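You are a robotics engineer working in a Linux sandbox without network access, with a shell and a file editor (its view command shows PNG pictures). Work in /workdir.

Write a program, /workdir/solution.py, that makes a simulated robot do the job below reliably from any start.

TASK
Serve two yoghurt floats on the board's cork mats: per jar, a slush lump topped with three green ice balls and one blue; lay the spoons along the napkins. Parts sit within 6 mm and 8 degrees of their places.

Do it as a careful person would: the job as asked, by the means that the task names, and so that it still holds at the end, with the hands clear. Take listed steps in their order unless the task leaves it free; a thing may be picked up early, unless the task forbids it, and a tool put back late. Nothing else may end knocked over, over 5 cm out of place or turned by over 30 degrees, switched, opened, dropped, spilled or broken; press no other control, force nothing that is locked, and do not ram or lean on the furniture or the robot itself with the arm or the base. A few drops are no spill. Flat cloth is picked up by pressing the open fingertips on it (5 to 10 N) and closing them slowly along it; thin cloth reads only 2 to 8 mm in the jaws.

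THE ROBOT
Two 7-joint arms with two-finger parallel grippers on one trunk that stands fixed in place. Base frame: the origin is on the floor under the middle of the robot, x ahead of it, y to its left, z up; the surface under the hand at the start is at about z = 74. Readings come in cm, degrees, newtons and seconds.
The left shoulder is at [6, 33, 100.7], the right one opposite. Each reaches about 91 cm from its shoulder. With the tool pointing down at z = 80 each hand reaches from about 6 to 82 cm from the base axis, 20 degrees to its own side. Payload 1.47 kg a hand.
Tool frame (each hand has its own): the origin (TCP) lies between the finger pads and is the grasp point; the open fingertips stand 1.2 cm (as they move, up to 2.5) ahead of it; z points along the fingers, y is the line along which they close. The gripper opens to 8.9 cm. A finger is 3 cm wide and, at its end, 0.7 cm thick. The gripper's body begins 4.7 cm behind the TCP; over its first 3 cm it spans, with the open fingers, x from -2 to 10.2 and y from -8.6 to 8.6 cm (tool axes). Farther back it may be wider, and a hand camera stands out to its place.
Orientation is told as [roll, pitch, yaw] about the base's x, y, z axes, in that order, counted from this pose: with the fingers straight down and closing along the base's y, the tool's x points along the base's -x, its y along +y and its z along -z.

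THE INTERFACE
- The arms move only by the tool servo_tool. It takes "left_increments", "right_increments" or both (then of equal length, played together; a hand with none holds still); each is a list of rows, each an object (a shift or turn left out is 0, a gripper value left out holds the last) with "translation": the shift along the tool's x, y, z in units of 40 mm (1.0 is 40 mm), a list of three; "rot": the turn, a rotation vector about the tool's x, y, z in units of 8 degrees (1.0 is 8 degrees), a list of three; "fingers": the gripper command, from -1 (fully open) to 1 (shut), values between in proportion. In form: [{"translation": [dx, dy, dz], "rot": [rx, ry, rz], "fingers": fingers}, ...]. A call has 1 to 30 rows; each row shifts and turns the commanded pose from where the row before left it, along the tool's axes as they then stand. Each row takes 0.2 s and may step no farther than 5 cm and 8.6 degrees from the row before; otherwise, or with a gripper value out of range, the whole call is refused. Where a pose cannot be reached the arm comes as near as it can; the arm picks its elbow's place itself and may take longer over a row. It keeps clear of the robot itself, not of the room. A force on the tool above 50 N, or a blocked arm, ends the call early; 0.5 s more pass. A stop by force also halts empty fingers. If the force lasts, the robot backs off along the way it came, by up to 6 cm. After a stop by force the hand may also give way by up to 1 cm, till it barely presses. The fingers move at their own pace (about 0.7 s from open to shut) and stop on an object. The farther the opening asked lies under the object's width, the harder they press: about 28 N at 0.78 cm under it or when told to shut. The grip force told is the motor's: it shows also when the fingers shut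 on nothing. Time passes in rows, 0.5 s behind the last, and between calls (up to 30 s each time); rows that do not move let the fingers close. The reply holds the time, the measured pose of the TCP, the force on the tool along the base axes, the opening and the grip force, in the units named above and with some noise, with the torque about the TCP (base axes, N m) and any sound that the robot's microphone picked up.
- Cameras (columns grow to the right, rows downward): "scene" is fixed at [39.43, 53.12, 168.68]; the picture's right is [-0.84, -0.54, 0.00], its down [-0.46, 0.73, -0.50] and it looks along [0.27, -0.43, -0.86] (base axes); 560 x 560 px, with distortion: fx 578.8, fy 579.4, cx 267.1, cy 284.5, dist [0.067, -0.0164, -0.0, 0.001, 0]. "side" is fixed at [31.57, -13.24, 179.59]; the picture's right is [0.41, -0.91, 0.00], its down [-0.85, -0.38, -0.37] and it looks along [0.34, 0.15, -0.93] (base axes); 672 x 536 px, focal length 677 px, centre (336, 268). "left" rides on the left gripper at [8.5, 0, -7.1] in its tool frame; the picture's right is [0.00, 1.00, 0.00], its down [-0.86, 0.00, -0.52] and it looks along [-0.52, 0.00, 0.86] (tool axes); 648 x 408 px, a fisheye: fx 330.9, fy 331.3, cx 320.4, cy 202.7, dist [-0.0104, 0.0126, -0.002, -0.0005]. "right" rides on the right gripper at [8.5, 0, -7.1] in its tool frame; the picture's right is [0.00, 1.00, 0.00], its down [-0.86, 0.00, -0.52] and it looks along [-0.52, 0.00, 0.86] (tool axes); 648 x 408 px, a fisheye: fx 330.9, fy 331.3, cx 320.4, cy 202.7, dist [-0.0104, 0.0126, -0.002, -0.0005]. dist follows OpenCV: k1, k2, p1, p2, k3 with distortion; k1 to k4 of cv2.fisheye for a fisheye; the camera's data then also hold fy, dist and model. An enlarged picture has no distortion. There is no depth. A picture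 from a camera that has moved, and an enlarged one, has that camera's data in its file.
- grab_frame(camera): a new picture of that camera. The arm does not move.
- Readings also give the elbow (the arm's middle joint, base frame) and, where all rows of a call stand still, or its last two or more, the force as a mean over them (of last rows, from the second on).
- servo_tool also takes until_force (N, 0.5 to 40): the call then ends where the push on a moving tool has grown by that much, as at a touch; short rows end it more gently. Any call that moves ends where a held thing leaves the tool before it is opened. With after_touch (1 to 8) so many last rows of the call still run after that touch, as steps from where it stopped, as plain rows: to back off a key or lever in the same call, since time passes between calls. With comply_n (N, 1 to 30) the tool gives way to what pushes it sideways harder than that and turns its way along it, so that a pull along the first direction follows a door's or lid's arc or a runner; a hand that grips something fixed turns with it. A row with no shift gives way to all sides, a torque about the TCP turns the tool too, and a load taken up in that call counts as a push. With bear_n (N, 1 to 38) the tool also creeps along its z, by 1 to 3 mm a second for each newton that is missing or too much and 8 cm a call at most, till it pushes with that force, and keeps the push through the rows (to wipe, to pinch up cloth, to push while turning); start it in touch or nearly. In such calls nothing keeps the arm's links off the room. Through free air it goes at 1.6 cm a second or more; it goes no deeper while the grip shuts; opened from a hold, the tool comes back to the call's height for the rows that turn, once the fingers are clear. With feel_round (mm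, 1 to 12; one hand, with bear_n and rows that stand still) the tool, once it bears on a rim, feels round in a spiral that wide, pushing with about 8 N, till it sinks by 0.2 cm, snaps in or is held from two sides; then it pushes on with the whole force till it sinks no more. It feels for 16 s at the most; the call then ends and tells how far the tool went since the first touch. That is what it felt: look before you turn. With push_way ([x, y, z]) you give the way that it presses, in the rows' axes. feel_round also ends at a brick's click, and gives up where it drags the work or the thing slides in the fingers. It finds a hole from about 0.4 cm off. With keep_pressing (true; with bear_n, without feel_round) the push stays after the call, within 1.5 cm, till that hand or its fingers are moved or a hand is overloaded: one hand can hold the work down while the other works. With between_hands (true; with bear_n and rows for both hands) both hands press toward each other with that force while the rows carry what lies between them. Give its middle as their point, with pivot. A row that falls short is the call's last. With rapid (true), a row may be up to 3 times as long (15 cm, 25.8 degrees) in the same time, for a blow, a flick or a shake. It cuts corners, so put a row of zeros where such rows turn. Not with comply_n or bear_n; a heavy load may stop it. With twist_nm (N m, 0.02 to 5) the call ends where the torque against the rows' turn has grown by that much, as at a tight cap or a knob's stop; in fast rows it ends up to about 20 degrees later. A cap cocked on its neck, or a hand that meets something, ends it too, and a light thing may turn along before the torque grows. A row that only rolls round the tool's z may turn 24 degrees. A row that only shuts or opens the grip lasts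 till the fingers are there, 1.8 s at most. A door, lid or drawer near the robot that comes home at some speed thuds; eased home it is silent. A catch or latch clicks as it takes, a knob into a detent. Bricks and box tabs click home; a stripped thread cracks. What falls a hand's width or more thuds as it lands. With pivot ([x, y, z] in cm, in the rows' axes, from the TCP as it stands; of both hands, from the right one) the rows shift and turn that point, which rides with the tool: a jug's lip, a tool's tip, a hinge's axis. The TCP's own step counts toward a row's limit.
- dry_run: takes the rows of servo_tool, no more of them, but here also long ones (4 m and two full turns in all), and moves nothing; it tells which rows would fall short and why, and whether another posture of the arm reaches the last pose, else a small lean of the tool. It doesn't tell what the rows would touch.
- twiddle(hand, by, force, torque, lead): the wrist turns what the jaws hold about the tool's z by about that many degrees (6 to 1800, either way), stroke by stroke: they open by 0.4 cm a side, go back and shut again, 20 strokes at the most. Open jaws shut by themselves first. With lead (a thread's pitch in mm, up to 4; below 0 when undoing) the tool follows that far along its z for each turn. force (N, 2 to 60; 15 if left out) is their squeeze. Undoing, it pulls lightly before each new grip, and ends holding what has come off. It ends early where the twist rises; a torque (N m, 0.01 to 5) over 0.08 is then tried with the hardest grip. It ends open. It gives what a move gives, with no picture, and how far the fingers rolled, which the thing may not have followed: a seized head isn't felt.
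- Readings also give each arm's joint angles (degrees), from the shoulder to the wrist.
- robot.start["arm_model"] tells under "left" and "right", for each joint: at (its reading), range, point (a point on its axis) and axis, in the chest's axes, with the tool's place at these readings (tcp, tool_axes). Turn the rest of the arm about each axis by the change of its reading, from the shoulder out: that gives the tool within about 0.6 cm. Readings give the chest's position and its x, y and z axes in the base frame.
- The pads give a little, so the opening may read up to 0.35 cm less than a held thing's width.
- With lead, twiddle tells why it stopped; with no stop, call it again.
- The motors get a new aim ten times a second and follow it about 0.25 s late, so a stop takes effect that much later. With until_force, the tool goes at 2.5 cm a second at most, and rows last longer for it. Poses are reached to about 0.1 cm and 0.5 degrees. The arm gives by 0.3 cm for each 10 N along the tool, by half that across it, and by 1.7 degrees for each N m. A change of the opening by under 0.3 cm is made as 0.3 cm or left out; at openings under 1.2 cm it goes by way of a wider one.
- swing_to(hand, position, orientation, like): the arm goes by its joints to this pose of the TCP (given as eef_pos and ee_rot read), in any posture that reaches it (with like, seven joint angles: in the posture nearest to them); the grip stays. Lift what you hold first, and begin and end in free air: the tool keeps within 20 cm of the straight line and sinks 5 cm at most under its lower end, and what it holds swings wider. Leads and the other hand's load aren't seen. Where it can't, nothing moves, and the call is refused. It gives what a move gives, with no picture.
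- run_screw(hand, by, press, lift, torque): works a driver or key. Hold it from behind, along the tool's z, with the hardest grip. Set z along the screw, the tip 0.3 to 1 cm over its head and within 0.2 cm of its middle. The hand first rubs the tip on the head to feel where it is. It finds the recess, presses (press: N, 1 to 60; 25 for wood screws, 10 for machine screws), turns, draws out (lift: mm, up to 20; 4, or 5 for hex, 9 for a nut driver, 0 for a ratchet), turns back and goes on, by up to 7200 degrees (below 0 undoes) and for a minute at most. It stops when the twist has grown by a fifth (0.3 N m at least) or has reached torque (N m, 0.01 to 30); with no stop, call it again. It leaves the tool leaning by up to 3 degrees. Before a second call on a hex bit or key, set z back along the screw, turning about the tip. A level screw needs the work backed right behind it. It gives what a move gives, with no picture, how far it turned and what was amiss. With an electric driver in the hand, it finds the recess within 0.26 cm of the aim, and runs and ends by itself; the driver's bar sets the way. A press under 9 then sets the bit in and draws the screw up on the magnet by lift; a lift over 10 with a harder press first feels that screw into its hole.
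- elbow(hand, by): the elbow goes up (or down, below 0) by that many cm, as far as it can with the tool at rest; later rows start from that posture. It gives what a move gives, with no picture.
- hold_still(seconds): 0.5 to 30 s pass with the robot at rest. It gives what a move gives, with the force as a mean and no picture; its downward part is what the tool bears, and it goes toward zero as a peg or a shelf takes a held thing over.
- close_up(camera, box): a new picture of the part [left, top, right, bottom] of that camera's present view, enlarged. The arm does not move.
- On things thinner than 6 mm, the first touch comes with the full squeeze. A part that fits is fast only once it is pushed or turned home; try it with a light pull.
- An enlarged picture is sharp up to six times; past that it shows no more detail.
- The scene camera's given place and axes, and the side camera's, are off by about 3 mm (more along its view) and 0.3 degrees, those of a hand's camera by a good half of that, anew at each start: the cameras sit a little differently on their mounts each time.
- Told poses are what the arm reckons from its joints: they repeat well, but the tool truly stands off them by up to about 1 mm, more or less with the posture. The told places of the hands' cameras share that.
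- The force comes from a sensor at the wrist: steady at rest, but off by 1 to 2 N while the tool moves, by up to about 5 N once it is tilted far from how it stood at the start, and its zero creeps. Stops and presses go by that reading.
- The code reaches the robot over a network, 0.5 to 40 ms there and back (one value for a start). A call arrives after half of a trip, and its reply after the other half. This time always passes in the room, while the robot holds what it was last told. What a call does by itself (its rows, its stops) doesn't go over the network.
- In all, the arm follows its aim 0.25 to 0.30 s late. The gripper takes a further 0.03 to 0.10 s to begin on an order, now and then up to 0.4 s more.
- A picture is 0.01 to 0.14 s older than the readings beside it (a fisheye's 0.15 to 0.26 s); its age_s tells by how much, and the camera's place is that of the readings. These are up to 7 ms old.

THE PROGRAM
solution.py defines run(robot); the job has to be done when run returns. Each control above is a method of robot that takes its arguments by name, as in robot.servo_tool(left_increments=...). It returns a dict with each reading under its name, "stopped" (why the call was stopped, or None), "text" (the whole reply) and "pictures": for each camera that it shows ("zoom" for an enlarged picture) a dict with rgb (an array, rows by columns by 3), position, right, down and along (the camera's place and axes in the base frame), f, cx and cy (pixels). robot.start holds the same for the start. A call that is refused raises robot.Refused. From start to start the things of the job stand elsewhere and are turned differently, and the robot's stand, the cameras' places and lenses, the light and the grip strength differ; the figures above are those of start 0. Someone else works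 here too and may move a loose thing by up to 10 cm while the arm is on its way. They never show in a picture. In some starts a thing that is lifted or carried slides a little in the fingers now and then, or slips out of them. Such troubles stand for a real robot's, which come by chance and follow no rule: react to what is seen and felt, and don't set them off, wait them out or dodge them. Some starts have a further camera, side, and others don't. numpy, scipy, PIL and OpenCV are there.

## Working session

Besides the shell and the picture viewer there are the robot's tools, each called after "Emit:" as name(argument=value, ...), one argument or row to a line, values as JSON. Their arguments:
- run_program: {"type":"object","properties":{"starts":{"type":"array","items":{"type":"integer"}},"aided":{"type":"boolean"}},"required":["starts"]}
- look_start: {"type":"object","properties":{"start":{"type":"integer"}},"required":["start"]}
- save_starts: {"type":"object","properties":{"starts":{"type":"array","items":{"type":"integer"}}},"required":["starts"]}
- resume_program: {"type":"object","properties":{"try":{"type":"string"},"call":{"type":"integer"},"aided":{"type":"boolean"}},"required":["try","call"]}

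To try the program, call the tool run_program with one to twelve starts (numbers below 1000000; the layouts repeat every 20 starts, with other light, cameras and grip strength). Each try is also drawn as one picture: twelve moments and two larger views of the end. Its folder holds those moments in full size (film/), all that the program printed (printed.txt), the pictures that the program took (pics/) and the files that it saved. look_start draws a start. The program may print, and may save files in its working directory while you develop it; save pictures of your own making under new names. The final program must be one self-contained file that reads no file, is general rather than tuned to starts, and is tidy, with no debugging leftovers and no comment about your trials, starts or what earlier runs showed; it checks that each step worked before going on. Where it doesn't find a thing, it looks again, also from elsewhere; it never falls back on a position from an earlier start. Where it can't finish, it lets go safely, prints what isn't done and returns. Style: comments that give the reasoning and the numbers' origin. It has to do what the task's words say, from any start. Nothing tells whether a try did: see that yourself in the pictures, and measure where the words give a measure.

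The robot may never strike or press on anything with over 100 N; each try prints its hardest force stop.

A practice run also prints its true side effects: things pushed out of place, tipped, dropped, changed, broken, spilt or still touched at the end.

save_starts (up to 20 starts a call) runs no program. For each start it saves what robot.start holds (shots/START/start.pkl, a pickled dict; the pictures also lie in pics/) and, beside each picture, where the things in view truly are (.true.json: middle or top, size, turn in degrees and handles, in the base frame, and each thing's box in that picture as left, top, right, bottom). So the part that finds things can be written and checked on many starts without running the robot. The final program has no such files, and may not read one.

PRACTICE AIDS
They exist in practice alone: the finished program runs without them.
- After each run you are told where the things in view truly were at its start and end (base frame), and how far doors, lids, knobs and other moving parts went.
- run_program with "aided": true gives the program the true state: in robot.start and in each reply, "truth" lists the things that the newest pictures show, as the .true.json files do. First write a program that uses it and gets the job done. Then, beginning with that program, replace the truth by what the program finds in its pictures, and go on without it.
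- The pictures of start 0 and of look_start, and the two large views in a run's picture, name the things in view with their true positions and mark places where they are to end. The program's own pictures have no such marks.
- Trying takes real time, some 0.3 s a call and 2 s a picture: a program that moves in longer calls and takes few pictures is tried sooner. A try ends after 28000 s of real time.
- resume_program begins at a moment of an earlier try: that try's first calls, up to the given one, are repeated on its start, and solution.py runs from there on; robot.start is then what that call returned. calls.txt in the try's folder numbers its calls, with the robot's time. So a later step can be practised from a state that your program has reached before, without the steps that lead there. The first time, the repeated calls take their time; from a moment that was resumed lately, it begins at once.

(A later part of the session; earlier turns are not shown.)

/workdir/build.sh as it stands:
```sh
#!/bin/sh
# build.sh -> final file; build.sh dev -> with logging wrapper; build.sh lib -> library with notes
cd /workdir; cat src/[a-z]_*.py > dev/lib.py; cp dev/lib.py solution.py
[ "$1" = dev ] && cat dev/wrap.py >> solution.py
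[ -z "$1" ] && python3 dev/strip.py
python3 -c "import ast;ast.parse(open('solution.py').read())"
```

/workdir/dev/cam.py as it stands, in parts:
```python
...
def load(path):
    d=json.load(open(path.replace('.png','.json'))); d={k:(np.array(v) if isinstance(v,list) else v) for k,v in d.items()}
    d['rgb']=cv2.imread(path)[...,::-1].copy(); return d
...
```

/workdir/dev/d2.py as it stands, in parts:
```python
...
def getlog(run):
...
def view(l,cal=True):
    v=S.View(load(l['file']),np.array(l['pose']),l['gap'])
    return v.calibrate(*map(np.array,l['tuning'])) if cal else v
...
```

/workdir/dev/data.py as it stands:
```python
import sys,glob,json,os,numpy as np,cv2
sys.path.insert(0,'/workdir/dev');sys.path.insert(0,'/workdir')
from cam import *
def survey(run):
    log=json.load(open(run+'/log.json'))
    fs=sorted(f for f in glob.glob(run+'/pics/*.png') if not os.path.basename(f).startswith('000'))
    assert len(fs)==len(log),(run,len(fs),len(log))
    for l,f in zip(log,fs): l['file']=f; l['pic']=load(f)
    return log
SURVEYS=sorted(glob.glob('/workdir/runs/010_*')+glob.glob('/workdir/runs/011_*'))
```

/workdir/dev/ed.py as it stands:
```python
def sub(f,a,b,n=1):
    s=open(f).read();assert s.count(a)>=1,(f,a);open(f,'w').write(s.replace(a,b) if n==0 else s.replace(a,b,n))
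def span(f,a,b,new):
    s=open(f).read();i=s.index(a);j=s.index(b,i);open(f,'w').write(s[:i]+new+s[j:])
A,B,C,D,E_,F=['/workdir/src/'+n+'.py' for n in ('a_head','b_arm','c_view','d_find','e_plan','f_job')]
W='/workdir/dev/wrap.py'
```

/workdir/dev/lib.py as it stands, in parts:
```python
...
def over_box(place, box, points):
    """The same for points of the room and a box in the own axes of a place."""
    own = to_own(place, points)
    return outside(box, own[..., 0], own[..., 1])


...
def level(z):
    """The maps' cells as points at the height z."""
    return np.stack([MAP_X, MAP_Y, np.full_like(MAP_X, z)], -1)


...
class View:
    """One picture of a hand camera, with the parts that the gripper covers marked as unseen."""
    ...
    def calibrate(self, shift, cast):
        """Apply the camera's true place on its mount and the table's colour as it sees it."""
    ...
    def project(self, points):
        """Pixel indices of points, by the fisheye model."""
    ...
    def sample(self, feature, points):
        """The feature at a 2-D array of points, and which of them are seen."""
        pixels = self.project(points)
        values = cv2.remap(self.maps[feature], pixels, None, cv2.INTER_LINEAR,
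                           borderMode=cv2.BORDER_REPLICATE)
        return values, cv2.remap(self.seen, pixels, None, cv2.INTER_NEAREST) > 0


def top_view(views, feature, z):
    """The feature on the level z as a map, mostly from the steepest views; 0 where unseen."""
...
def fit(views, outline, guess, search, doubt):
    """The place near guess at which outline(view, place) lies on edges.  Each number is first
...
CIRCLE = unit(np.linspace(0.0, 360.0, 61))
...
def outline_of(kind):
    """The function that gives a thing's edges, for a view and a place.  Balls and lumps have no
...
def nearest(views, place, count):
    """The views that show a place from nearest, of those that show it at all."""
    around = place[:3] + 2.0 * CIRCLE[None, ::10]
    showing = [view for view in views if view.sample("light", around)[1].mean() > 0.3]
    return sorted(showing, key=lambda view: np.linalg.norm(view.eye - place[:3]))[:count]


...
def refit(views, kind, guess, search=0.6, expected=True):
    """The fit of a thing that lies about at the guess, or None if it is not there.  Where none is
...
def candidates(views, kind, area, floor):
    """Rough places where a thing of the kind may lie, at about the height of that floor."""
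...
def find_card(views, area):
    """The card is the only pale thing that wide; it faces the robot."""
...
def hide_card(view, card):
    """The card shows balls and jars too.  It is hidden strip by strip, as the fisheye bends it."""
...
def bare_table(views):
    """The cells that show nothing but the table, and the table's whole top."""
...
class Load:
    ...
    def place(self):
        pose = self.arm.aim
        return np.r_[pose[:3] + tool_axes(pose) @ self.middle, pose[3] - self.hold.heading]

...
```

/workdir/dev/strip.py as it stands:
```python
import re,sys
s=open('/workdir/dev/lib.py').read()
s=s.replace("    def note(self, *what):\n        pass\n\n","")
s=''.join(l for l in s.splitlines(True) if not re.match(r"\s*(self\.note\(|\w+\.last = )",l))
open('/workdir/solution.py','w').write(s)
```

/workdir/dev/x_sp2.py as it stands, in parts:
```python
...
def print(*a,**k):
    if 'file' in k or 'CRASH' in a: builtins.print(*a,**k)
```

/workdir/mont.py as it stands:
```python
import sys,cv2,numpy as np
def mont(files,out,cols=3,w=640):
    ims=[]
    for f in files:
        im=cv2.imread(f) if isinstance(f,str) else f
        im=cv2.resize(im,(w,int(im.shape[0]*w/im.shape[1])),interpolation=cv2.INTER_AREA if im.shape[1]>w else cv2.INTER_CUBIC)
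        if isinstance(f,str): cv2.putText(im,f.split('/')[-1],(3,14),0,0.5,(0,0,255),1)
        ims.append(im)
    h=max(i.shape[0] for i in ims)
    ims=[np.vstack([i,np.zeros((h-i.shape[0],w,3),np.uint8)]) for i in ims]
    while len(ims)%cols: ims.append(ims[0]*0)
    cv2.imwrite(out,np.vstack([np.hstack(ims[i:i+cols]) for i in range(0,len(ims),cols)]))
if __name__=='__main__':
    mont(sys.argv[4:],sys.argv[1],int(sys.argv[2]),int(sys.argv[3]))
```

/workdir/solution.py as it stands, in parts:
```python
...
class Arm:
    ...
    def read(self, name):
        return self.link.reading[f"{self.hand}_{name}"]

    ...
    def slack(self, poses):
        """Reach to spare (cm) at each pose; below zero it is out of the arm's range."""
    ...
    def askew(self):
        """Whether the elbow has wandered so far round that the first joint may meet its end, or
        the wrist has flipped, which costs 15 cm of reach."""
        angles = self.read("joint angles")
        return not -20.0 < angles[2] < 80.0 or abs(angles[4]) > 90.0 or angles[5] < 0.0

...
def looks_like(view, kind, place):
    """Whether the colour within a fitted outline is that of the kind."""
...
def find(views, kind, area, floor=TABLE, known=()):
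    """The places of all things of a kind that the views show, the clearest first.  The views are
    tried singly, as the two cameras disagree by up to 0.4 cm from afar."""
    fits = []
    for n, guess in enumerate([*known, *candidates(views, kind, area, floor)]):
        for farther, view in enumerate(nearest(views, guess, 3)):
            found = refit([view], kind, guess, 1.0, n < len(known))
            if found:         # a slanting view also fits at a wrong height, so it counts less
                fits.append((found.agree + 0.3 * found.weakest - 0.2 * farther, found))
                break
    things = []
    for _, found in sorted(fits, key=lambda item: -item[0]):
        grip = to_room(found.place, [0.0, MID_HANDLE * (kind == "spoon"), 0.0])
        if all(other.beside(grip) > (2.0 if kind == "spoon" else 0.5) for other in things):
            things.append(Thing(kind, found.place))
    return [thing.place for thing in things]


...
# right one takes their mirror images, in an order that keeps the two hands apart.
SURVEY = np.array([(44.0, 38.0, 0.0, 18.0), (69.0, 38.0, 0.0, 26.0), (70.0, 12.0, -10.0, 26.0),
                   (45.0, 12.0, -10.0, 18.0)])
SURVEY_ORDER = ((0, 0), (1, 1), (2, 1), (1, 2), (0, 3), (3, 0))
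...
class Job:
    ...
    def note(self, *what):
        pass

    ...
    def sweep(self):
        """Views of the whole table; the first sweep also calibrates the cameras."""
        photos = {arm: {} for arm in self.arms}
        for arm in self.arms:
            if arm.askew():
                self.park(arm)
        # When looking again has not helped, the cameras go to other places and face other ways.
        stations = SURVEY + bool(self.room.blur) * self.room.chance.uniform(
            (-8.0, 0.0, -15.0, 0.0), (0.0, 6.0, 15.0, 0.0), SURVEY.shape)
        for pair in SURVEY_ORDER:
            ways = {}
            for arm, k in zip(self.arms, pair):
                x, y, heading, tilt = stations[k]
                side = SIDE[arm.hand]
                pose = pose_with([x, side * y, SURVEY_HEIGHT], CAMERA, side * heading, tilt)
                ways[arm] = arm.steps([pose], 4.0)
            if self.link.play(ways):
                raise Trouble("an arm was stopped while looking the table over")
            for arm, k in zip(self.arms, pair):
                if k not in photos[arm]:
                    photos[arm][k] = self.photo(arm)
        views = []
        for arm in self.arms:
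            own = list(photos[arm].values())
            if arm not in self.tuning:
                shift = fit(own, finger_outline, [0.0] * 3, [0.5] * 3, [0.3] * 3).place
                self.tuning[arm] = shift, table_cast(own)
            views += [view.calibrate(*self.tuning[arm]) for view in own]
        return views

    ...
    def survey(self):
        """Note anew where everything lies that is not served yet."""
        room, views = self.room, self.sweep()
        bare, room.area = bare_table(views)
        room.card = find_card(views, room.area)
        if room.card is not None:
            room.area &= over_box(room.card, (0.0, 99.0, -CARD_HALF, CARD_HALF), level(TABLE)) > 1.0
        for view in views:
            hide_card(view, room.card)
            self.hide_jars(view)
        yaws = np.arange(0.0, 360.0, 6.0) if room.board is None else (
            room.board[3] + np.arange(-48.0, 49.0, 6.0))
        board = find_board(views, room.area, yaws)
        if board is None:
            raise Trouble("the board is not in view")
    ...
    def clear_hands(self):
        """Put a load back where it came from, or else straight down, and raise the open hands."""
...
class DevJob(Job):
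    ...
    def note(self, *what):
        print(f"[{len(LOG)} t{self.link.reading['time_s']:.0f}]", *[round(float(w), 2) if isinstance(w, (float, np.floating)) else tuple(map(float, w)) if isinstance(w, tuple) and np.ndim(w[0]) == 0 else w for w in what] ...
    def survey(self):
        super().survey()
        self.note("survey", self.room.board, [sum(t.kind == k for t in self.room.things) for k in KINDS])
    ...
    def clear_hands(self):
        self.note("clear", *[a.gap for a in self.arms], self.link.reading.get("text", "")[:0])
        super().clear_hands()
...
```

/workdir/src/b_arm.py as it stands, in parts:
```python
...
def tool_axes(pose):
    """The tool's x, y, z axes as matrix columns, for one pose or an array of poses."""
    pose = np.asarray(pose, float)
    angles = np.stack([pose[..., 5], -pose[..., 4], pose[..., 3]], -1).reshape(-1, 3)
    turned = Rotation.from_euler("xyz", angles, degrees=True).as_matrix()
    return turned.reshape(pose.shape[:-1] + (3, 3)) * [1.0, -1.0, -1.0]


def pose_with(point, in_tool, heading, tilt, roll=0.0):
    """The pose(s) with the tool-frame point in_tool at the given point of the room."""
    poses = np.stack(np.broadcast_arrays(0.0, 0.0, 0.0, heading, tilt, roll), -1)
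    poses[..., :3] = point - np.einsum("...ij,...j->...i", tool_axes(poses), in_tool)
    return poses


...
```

View /tmp/a.png

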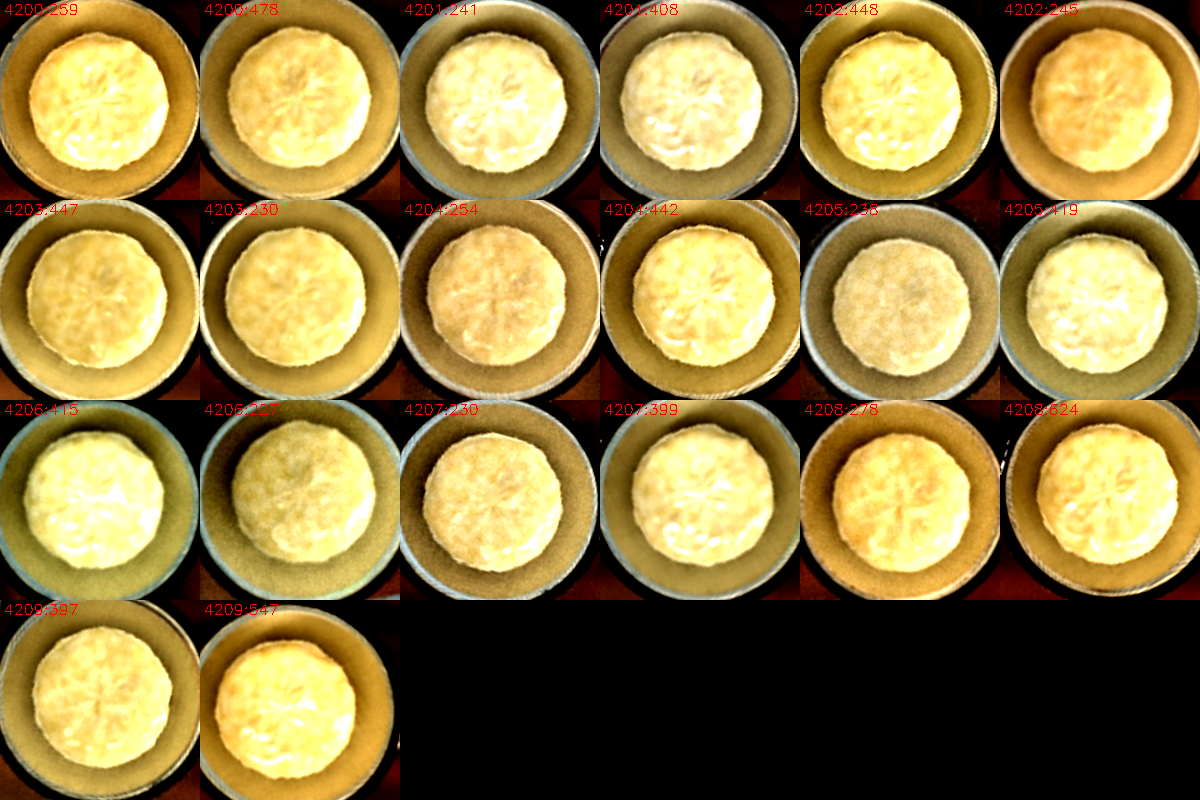

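```bash
cd /workdir; ./build.sh lib; cd dev; cat > t_jar.py <<'EOF'
from d2 import *
log=getlog('090_start4209')
ims=[]
for i0,known in ((10,[[84.22,31.8],[82.7,17.2]]),(20,[[84.54,30.17],[82.7,17.2]]),(30,[[78.79,17.38]]),(40,[])):
    vs=[view(l) for l in log[i0:i0+8]]
    bare,area=S.bare_table(vs);card=S.find_card(vs,area)
    print(i0,'card',card)
    if card is not None: area&=S.over_box(card,(0,99,-21,21),S.level(74))>1
    for v in vs: S.hide_card(v,card)
    known=[np.r_[k,78.6,0] for k in known]
    for n,g in enumerate([*known,*S.candidates(vs,'jar',area,74)]):
        out=[]
        for v in S.nearest(vs,g,3):
            f=S.fit([v],S.outline_of('jar'),g,(1,1,0,0),(1,1,.2,.04))
            ok=S.refit([v],'jar',g,1.0,n<len(known))
            out.append(f'{"*" if ok else " "}{f.place[:3].round(1)} a{f.agree:.2f} c{f.cover:.2f}')
        print('  ',n<len(known),g[:2],*out)
    if i0==20:
        im=np.clip(S.top_view(vs,'light',83.2)*150,0,255).astype(np.uint8); im=cv2.cvtColor(im,cv2.COLOR_GRAY2BGR)
        im[~area,0]//=2
        ims=[cv2.resize(im[::-1,::-1][:220,:330],None,fx=2,fy=2)]
        vv=S.nearest(vs,np.array([88.9,28,78.6,0]),1)[0]
        ims.append(cv2.resize(np.asarray(vv.picture['rgb'])[...,::-1],(699,440)))
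cv2.imwrite('/tmp/a.png',np.hstack(ims))
EOF
python3 t_jar.py
```

```text
10 card [83.2  -9.62 74.   -4.98]
   True [84.22 31.8 ] *[84.5 30.2 78.6] a0.81 c0.60  [83.7 31.6 78.6] a0.13 c1.00  [84.2 31.8 78.6] a0.00 c0.00
   True [82.7 17.2] *[82.7 17.3 78.6] a0.72 c1.00 *[82.8 17.1 78.6] a0.81 c0.72 *[82.5 17.4 78.6] a0.75 c0.87
   False [82.75 17.25] *[82.7 17.3 78.6] a0.72 c1.00 *[82.8 17.1 78.6] a0.81 c0.72 *[82.5 17.4 78.6] a0.75 c0.87
   False [88.75 28.  ]  [88.8 28.  78.6] a0.00 c0.00 *[88.9 28.  78.6] a0.69 c0.82  [88.8 28.  78.6] a0.00 c0.00
   False [59.75 32.75]  [59.5 32.4 78.5] a0.57 c1.00  [59.8 32.7 78.6] a0.00 c1.00  [59.8 32.8 78.6] a0.00 c0.00
   False [ 60.   -20.25]  [ 59.8 -21.2  78.6] a0.40 c0.88  [ 60.2 -20.2  78.6] a0.40 c0.33  [ 59.5 -20.4  78.6] a0.36 c0.60
   False [58.5  30.75]  [58.3 30.7 78.6] a0.43 c0.90  [57.6 31.1 78.6] a0.15 c1.00  [58.5 30.8 78.6] a0.00 c0.00
   False [ 66.  -19.5]  [ 66.  -19.3  78.6] a0.30 c1.00  [ 65.1 -18.7  78.6] a0.48 c1.00  [ 66.1 -19.7  78.6] a0.27 c1.00
   False [ 66.   -31.25]  [ 65.8 -31.4  78.6] a0.28 c1.00  [ 66.1 -30.6  78.6] a0.23 c0.95  [ 65.9 -31.2  78.6] a0.00 c0.40
   False [ 59.75 -29.5 ]  [ 59.5 -29.1  78.6] a0.30 c0.77  [ 60.2 -29.6  78.6] a0.21 c0.70  [ 59.  -30.   78.6] a0.54 c0.47
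   False [ 60.   -13.75]  [ 59.9 -15.   78.6] a0.38 c1.00  [ 60.3 -14.2  78.6] a0.33 c1.00  [ 59.8 -13.7  78.6] a0.33 c1.00
   False [63.5  -7.75]  [63.4 -7.7 78.6] a0.33 c1.00  [64.4 -8.1 78.6] a0.38 c1.00  [63.5 -7.6 78.6] a0.30 c1.00
   False [ 65.75 -25.25]  [ 65.8 -25.1  78.6] a0.27 c1.00  [ 66.  -24.3  78.6] a0.23 c0.80  [ 66.1 -24.7  78.6] a0.23 c1.00
   False [ 59.75 -36.  ]  [ 59.5 -35.   78.6] a0.35 c1.00  [ 59.5 -36.4  78.6] a0.23 c0.65  [ 58.9 -36.2  78.6] a0.13 c1.00
   False [ 65.   -13.25]  [ 65.3 -13.   78.5] a0.43 c1.00  [ 65.7 -12.3  78.7] a0.35 c1.00  [ 66.1 -13.   78.6] a0.22 c1.00
   False [ 59.75 -32.75]  [ 59.5 -32.9  78.6] a0.22 c1.00  [ 60.1 -32.4  78.6] a0.13 c0.50  [ 59.3 -33.6  78.6] a0.08 c1.00
   False [84.25 30.25]  [84.5 30.2 78.6] a0.81 c0.60  [83.6 31.5 78.6] a0.13 c1.00  [84.2 30.2 78.6] a0.00 c0.00
   False [ 59.75 -27.5 ]  [ 59.5 -27.   78.6] a0.35 c0.57  [ 60.3 -27.4  78.6] a0.22 c0.60  [ 59.1 -27.7  78.6] a0.21 c0.70
20 card None
   True [84.54 30.17]  [84.6 30.2 78.6] a0.00 c0.52
   True [82.7 17.2]  [82.8 17.3 78.6] a0.95 c0.33  [83.3 16.8 78.6] a1.00 c0.28
   False [82.75 17.25]  [82.8 17.3 78.6] a0.95 c0.33  [83.3 16.8 78.6] a1.00 c0.28
   False [ 78.75 -16.25]  [ 79.9 -16.2  78.6] a0.23 c0.65  [ 78.9 -16.   78.6] a0.04 c0.47  [ 78.8 -16.   78.5] a0.38 c1.00
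   False [54.25 21.5 ]  [54.2 21.6 78.6] a0.62 c1.00  [55.4 21.8 78.6] a0.20 c1.00  [54.9 21.2 78.6] a0.18 c1.00
   False [ 58.25 -36.75]  [ 58.1 -36.1  78.6] a0.37 c1.00  [ 58.7 -36.5  78.6] a0.19 c0.72  [ 58.5 -36.7  78.6] a0.15 c1.00
   False [83.25 25.75]  [83.6 25.7 78.6] a0.82 c0.47  [83.2 25.8 78.6] a0.00 c0.00
   False [62.   -0.75]  [61.6 -1.2 78.6] a0.15 c1.00  [62.3 -1.  78.6] a0.37 c1.00  [62.5 -1.7 78.5] a0.93 c0.45
   False [ 59.   -14.25]  [ 59.1 -13.6  78.6] a0.30 c1.00  [ 59.  -15.3  78.6] a0.37 c1.00  [ 58.7 -14.3  78.6] a0.43 c1.00
   False [58.5  34.25]  [57.9 33.8 78.5] a0.67 c1.00  [58.5 34.3 78.6] a0.00 c0.55  [58.5 34.2 78.6] a0.00 c1.00
   False [78.5 17.5] *[78.8 17.4 78.7] a0.64 c0.75  [78.5 17.5 78.6] a0.00 c0.50  [78.7 18.  78.6] a0.17 c0.68
   False [ 81.  -16.5]  [ 81.2 -16.4  78.6] a0.62 c0.48  [ 81.1 -16.1  78.6] a0.80 c0.17  [ 80.6 -16.8  78.6] a0.37 c0.50
   False [ 84.75 -16.25]  [ 84.9 -16.6  78.6] a1.00 c0.13
   False [59.   -6.25]  [59.2 -7.2 78.6] a0.18 c0.92  [59.2 -6.4 78.6] a0.42 c1.00  [59.9 -7.  78.5] a0.50 c1.00
   False [ 54.25 -13.  ]  [ 54.3 -12.6  78.6] a0.38 c0.62  [ 52.9 -13.   78.6] a0.15 c1.00  [ 53.  -13.3  78.6] a0.15 c1.00
   False [ 65.  -14.5]  [ 64.  -14.4  78.5] a0.32 c1.00  [ 64.2 -13.5  78.6] a0.32 c1.00  [ 65.  -14.4  78.6] a0.30 c1.00
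   False [57. 32.]  [56.9 32.4 78.5] a0.53 c0.88  [56.2 33.  78.6] a0.15 c0.33  [56.8 31.8 78.6] a0.17 c1.00
   False [62.75 32.  ]  [63.6 31.1 78.6] a0.13 c1.00  [62.9 32.  78.6] a0.15 c0.87  [62.7 32.1 78.6] a0.00 c1.00Traceback (most recent call last):
  File "/workdir/dev/t_jar.py", line 22, in <module>
    vv=S.nearest(vs,np.array([88.9,28,78.6,0]),1)[0]
       ~~~~~~~~~~~~~~~~~~~~~~~~~~~~~~~~~~~~~~~~~~^^^
IndexError: list index out of range
```

View /tmp/a.png

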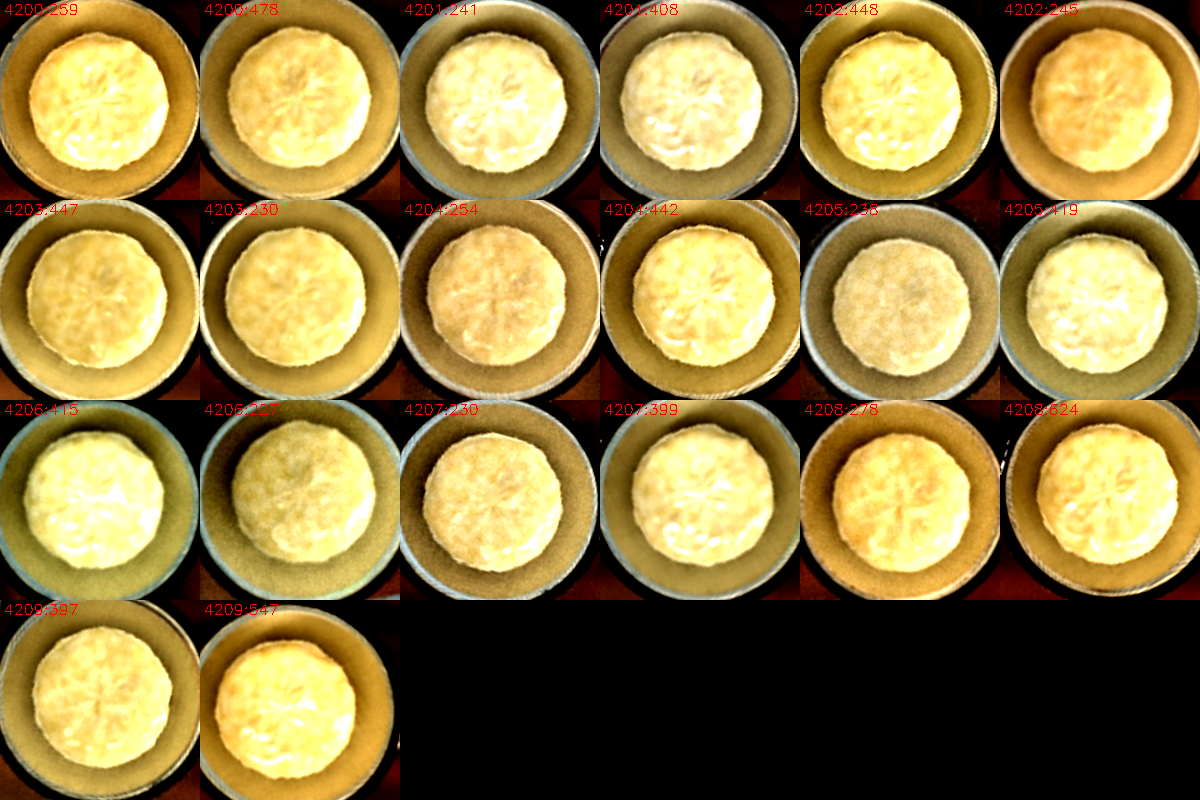

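```bash
cd /workdir/dev; cat > t_jar2.py <<'EOF'
from d2 import *
log=getlog('090_start4209')
rows=[]
for i0 in (10,20,30):
    ims=[]
    for l in log[i0:i0+8]:
        if l['hand']=='left' and l['pose'][0]>58:
            v=view(l); im=np.asarray(v.picture['rgb'])[...,::-1].copy(); im[v.seen==0]//=3
            for J in ([88.9,28,83.1],[82.7,17.2,83.1]):
                for q in v.project(np.array(J)+3.2*S.CIRCLE[::3]): cv2.circle(im,tuple(np.rint(q).astype(int)),1,(0,0,255),-1)
            ims.append(im[:300]); print(i0,np.round(l['pose']),v.eye.round())
    rows.append(np.hstack(ims[:2]))
cv2.imwrite('/tmp/a.png',np.vstack(rows))
EOF
python3 t_jar2.py
```

```text
10 [ 64.  38. 101.  -0.  26.   0.] [ 69.  38. 111.]
10 [ 66.  13. 101. -10.  26.   0.] [ 70.  12. 111.]
20 [ 58.  44. 101.  -9.  26.   0.] [ 63.  43. 111.]
20 [ 60.  19. 101.  -8.  26.  -0.] [ 65.  18. 111.]
30 [ 64.  38. 101.   2.  26.   0.] [ 69.  38. 111.]
30 [ 64.  19. 101. -18.  26.   0.] [ 68.  18. 111.]
```

View /tmp/a.png

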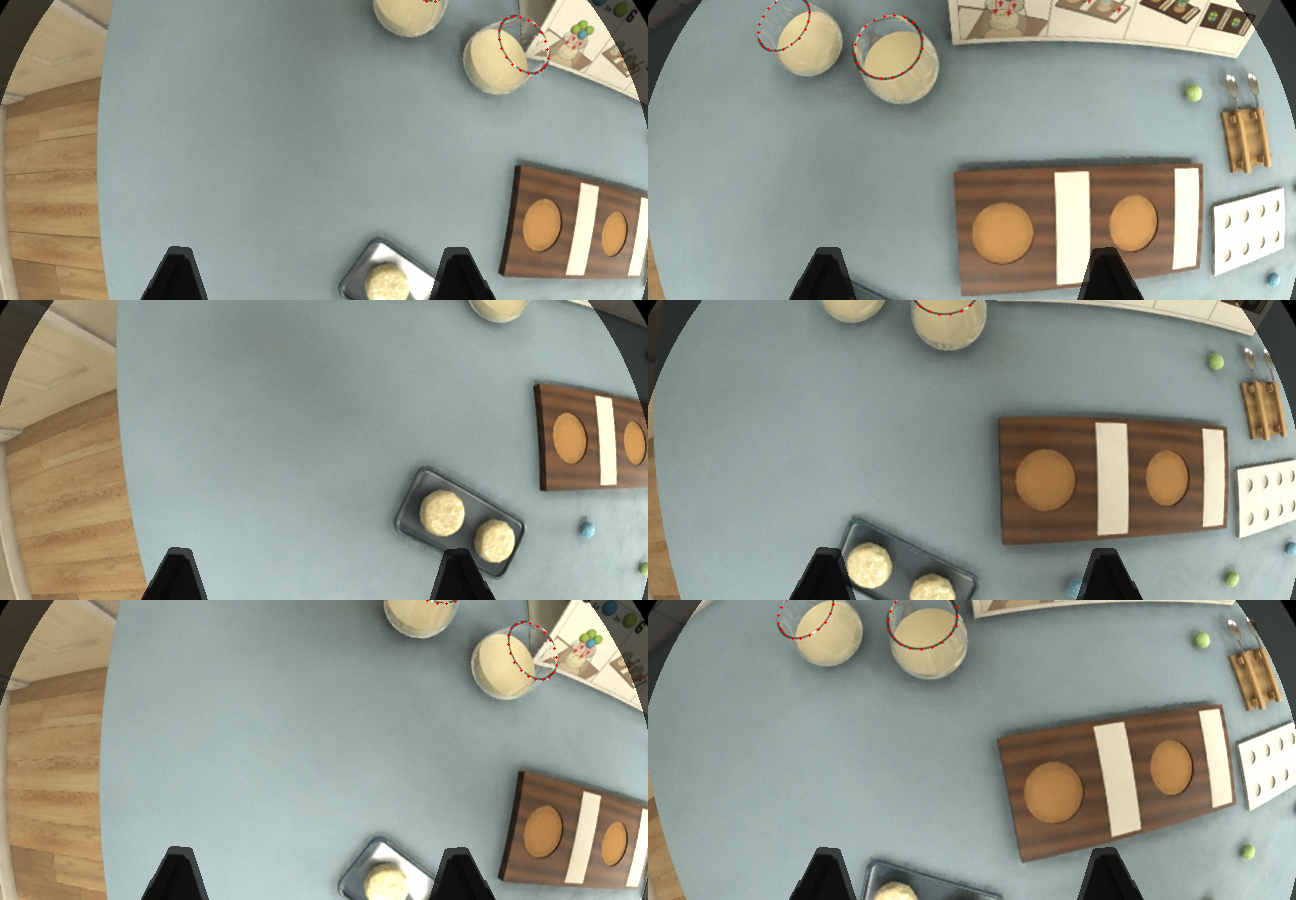

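```bash
cd /workdir/dev; cat > t_cover.py <<'EOF'
from d2 import *
log=getlog('090_start4209'); base=load(log[0]['file'])
R0=S.tool_axes(np.array(log[0]['pose'])); loc={k:np.array(base[k])@R0 for k in('right','down','along')}
def views(st):
    out=[]
    for side in (1,-1):
        for x,y,h,t in st:
            pose=S.pose_with([x,side*y,111.0],S.CAMERA,side*h,t);R=S.tool_axes(pose)
            p=dict(base,position=pose[:3]+R@S.CAMERA,**{k:R@v for k,v in loc.items()})
            out.append(S.View(p,pose,8.9).calibrate(np.zeros(3),np.zeros(2)))
    return out
X,Y=np.meshgrid(np.arange(22,97,1.0),np.arange(-56,57,1.0),indexing='ij')
def cover(vs,z,r):
    P=np.stack([X,Y,0*X+z],-1).reshape(-1,1,3)+r*S.CIRCLE[::4]
    best=np.zeros(len(P))
    for v in vs:
        c=v.sample('light',P)[1].mean(1)
        steep=(111-z)/np.linalg.norm(P.mean(1)-v.eye,axis=1)
        best=np.maximum(best,c*(steep>0.68))
    return best.reshape(X.shape)
ims=[]
for st in ([(44,38,0,18),(69,38,0,26),(70,12,-10,26),(45,12,-10,18)],
           [(44,38,0,22),(69,38,0,32),(70,12,-10,32),(45,12,-10,22)],
           [(44,38,0,24),(69,38,0,36),(70,12,-10,36),(45,12,-10,24)]):
    vs=views(st);row=[]
    for z,r in ((83.1,3.2),(75.2,1.3),(75.7,2.6)):
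        c=cover(vs,z,r);print(st[0][3],st[1][3],z,'full',(c>.95).mean().round(3),'half',(c>.6).mean().round(3))
        row.append(cv2.copyMakeBorder(cv2.resize(np.uint8(255*c**3)[::-1,::-1],None,fx=3,fy=3,interpolation=0),2,2,2,2,0,value=128))
    ims.append(np.hstack(row))
cv2.imwrite('/tmp/a.png',np.vstack(ims))
EOF
python3 t_cover.py
```

```text
18 26 83.1 full 0.713 half 0.828
18 26 75.2 full 0.923 half 0.94
18 26 75.7 full 0.89 half 0.93
22 32 83.1 full 0.72 half 0.863
22 32 75.2 full 0.958 half 0.974
22 32 75.7 full 0.927 half 0.967
24 36 83.1 full 0.726 half 0.882
24 36 75.2 full 0.968 half 0.98
24 36 75.7 full 0.948 half 0.979
```

View /tmp/a.png

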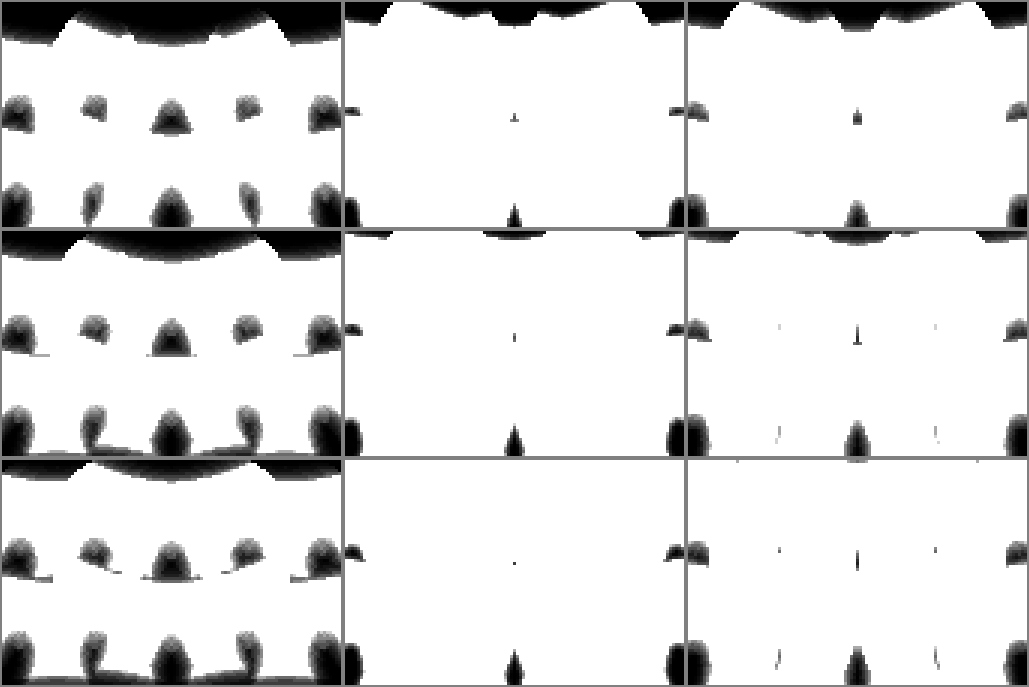

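```bash
cd /workdir; python3 - <<'EOF'
import sys; sys.path.insert(0,'dev')
from ed import *
sub(F,'''SURVEY = np.array([(44.0, 38.0, 0.0, 18.0), (69.0, 38.0, 0.0, 26.0), (70.0, 12.0, -10.0, 26.0),
                   (45.0, 12.0, -10.0, 18.0)])''','''SURVEY = np.array([(44.0, 38.0, 0.0, 22.0), (70.0, 38.0, 0.0, 34.0), (71.0, 12.0, -10.0, 34.0),
                   (45.0, 12.0, -10.0, 22.0)])''')
sub(F,'(-8.0, 0.0, -15.0, 0.0), (0.0, 6.0, 15.0, 0.0)','(-3.0, 0.0, -15.0, 0.0), (3.0, 6.0, 15.0, 0.0)')
sub(F,'''        room.card = find_card(views, room.area)
''','''        card = find_card(views, room.area)
        room.card = room.card if card is None else card
''')
EOF
./build.sh dev; cat >> solution.py <<'EOF'

class XJob(DevJob):
    def photo(self, arm):
        v = super().photo(arm)
        self.note(arm.hand, arm.aim.round(), np.round(arm.read("joint angles")), float(arm.slack(arm.aim)), arm.askew())
        return v
    def run(self):
        self.clear_hands()
        for k in range(4):
            self.room.blur = 0.4 * k
            self.survey()
            self.note(self.room.card, [(t.kind, t.place[:2].round(1)) for t in self.room.things if t.kind == "jar"])
DevJob = XJob
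EOF
```

```text
(no output)
```

Emit:
resume_program(
  try="090_start4209",
  call=50,
)

```text
start 4209: the program ran to its end; ended at 220 s after 94 calls; force stops 0; side effects: none; picture: runs/091_start4209/film.png
truly, at the start (base frame, cm): serving board middle [61.5, -1.6, 74.9], turned -97.0 degrees; glass jar middle [82.7, 17.2, 78.6], turned 86.0 degrees; slush lump middle [56.2, 30.4, 75.7], turned -125.0 degrees; float spoon middle [71.4, -26.4, 76.1], turned -87.0 degrees; green ice ball middle [39.4, -9.7, 75.2], turned -155.0 degrees; green ice ball middle [50.0, -44.8, 75.2], turned -50.0 degrees; green ice ball middle [31.0, -21.4, 75.2], turned 159.0 degrees; blue ice ball middle [49.7, 7.0, 75.2], turned -97.0 degrees; glass jar middle [84.1, 31.7, 78.6], turned 138.0 degrees; slush lump middle [51.7, 23.9, 75.7], turned -125.0 degrees; float spoon middle [71.6, -31.6, 76.1], turned -87.0 degrees; green ice ball middle [44.7, -18.5, 75.2], turned -91.0 degrees; green ice ball middle [76.0, -19.0, 75.2], turned 168.0 degrees; green ice ball middle [59.7, -43.2, 75.2], turned -35.0 degrees; blue ice ball middle [45.7, -34.8, 75.2], turned -89.0 degrees; slush dish middle [53.9, 27.1, 74.4], turned -125.0 degrees
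truly, at the end (base frame, cm): serving board middle [61.5, -1.6, 74.9], turned -97.0 degrees; glass jar middle [82.7, 17.2, 78.6], turned 86.0 degrees; slush lump middle [56.2, 30.4, 75.7], turned -125.0 degrees; float spoon middle [71.4, -26.4, 76.1], turned -87.0 degrees; green ice ball middle [39.4, -9.7, 75.2], turned -155.0 degrees; green ice ball middle [50.0, -44.8, 75.2], turned -50.0 degrees; green ice ball middle [31.0, -21.4, 75.2], turned 159.0 degrees; blue ice ball middle [49.7, 7.0, 75.2], turned -97.0 degrees; glass jar middle [88.9, 27.9, 78.6], turned 139.0 degrees; slush lump middle [51.7, 23.9, 75.7], turned -125.0 degrees; float spoon middle [71.6, -31.6, 76.1], turned -87.0 degrees; green ice ball middle [44.7, -18.5, 75.2], turned -91.0 degrees; green ice ball middle [76.0, -19.0, 75.2], turned 168.0 degrees; green ice ball middle [59.7, -43.2, 75.2], turned -35.0 degrees; blue ice ball middle [45.7, -34.8, 75.2], turned -89.0 degrees; slush dish middle [53.9, 27.1, 74.4], turned -125.0 degrees
```

```bash
cd /workdir; cut -c1-170 runs/091_start4209/notes.txt | grep -v "right \[" | sed 's/  */ /g'
```

```text
[0 t80] clear 8.89 8.89 
[1 t87] left [ 39. 38. 101. 0. 22. -0.] [-38. -51. 22. 154. 30. 57. -33.] 4.66 False
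[3 t92] left [ 67. 38. 100. -0. 34. 0.] [-47. 8. 43. 118. -6. 23. -2.] 20.03 False
[5 t97] left [ 68. 13. 100. -10. 34. -0.] [-19. 18. 41. 106. -33. 29. 32.] 16.23 False
[8 t108] left [ 40. 13. 101. -10. 22. -0.] [-29. -54. 51. 142. 44. 60. -12.] 9.74 False
[8 t108] survey [ 61.57 -1.5 75.71 263.45] [2, 2, 6, 2, 2]
[8 t108] [83.22 -9.63 74.01 -4.96] [('jar', array([82.7, 17.3])), ('jar', array([89., 28.]))]
[9 t124] left [ 41. 42. 101. -6. 22. -0.] [-43. -41. 20. 149. 30. 55. -45.] 7.26 False
[11 t128] left [ 64. 38. 100. 5. 34. 0.] [-55. 2. 50. 124. -4. 21. 3.] 19.46 False
[13 t133] left [ 69. 14. 100. 5. 34. 0.] [-21. 21. 46. 102. -48. 40. 56.] 15.13 False
[16 t145] left [ 41. 16. 101. -4. 22. -0.] [-34. -56. 50. 143. 45. 61. -12.] 9.06 False
[16 t145] survey [ 61.55 -1.5 75.7 263.37] [2, 2, 6, 2, 2]
[16 t145] [83.19 -9.59 74. -4.94] [('jar', array([82.7, 17.3])), ('jar', array([88.9, 28.1]))]
[17 t164] left [ 37. 42. 101. 1. 22. -0.] [-45. -52. 18. 154. 30. 60. -42.] 4.27 False
[19 t169] left [ 67. 43. 100. 13. 34. -0.] [-60. 12. 53. 115. -26. 25. 23.] 19.51 False
[21 t174] left [ 68. 14. 100. -7. 34. 0.] [-29. 21. 52. 105. -43. 33. 40.] 16.13 False
[24 t185] left [ 39. 19. 101. -18. 22. -0.] [-30. -56. 42. 148. 45. 62. -31.] 6.53 False
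[24 t185] survey [ 61.54 -1.48 75.71 263.35] [2, 2, 6, 2, 2]
[24 t185] [83.16 -9.61 74. -5.01] [('jar', array([82.8, 17.3])), ('jar', array([89. , 28.1]))]
[25 t200] left [ 36. 42. 101. 9. 22. -0.] [-49. -55. 23. 155. 32. 60. -35.] 3.87 False
[27 t205] left [ 69. 39. 100. -5. 34. 0.] [-52. 15. 48. 112. -10. 25. -5.] 17.74 False
[29 t210] left [ 68. 18. 100. -18. 34. 0.] [-34. 16. 50. 112. -20. 25. 9.] 17.82 False
[32 t220] left [ 40. 15. 101. -22. 22. 0.] [-32. -56. 47. 144. 49. 64. -32.] 8.14 False
[32 t220] survey [ 61.58 -1.51 75.72 263.37] [2, 2, 6, 2, 2]
[32 t220] [83.21 -9.61 74.01 -4.95] [('jar', array([82.8, 17.2])), ('jar', array([89., 28.]))]
```

```bash
cd /workdir; python3 - <<'EOF'
import sys; sys.path.insert(0,'dev')
from ed import *
sub(D,'''                fits.append((found.agree + 0.3 * found.weakest - 0.2 * farther, found))
''','''                merit = found.agree + 0.3 * found.weakest - 0.2 * farther
                fits.append((merit + looks_like(view, kind, found.place), found))
''')
EOF
./build.sh; awk 'length>100' solution.py; cp solution.py dev/solution_092.py; ./build.sh dev
```

```text
(no output)
```

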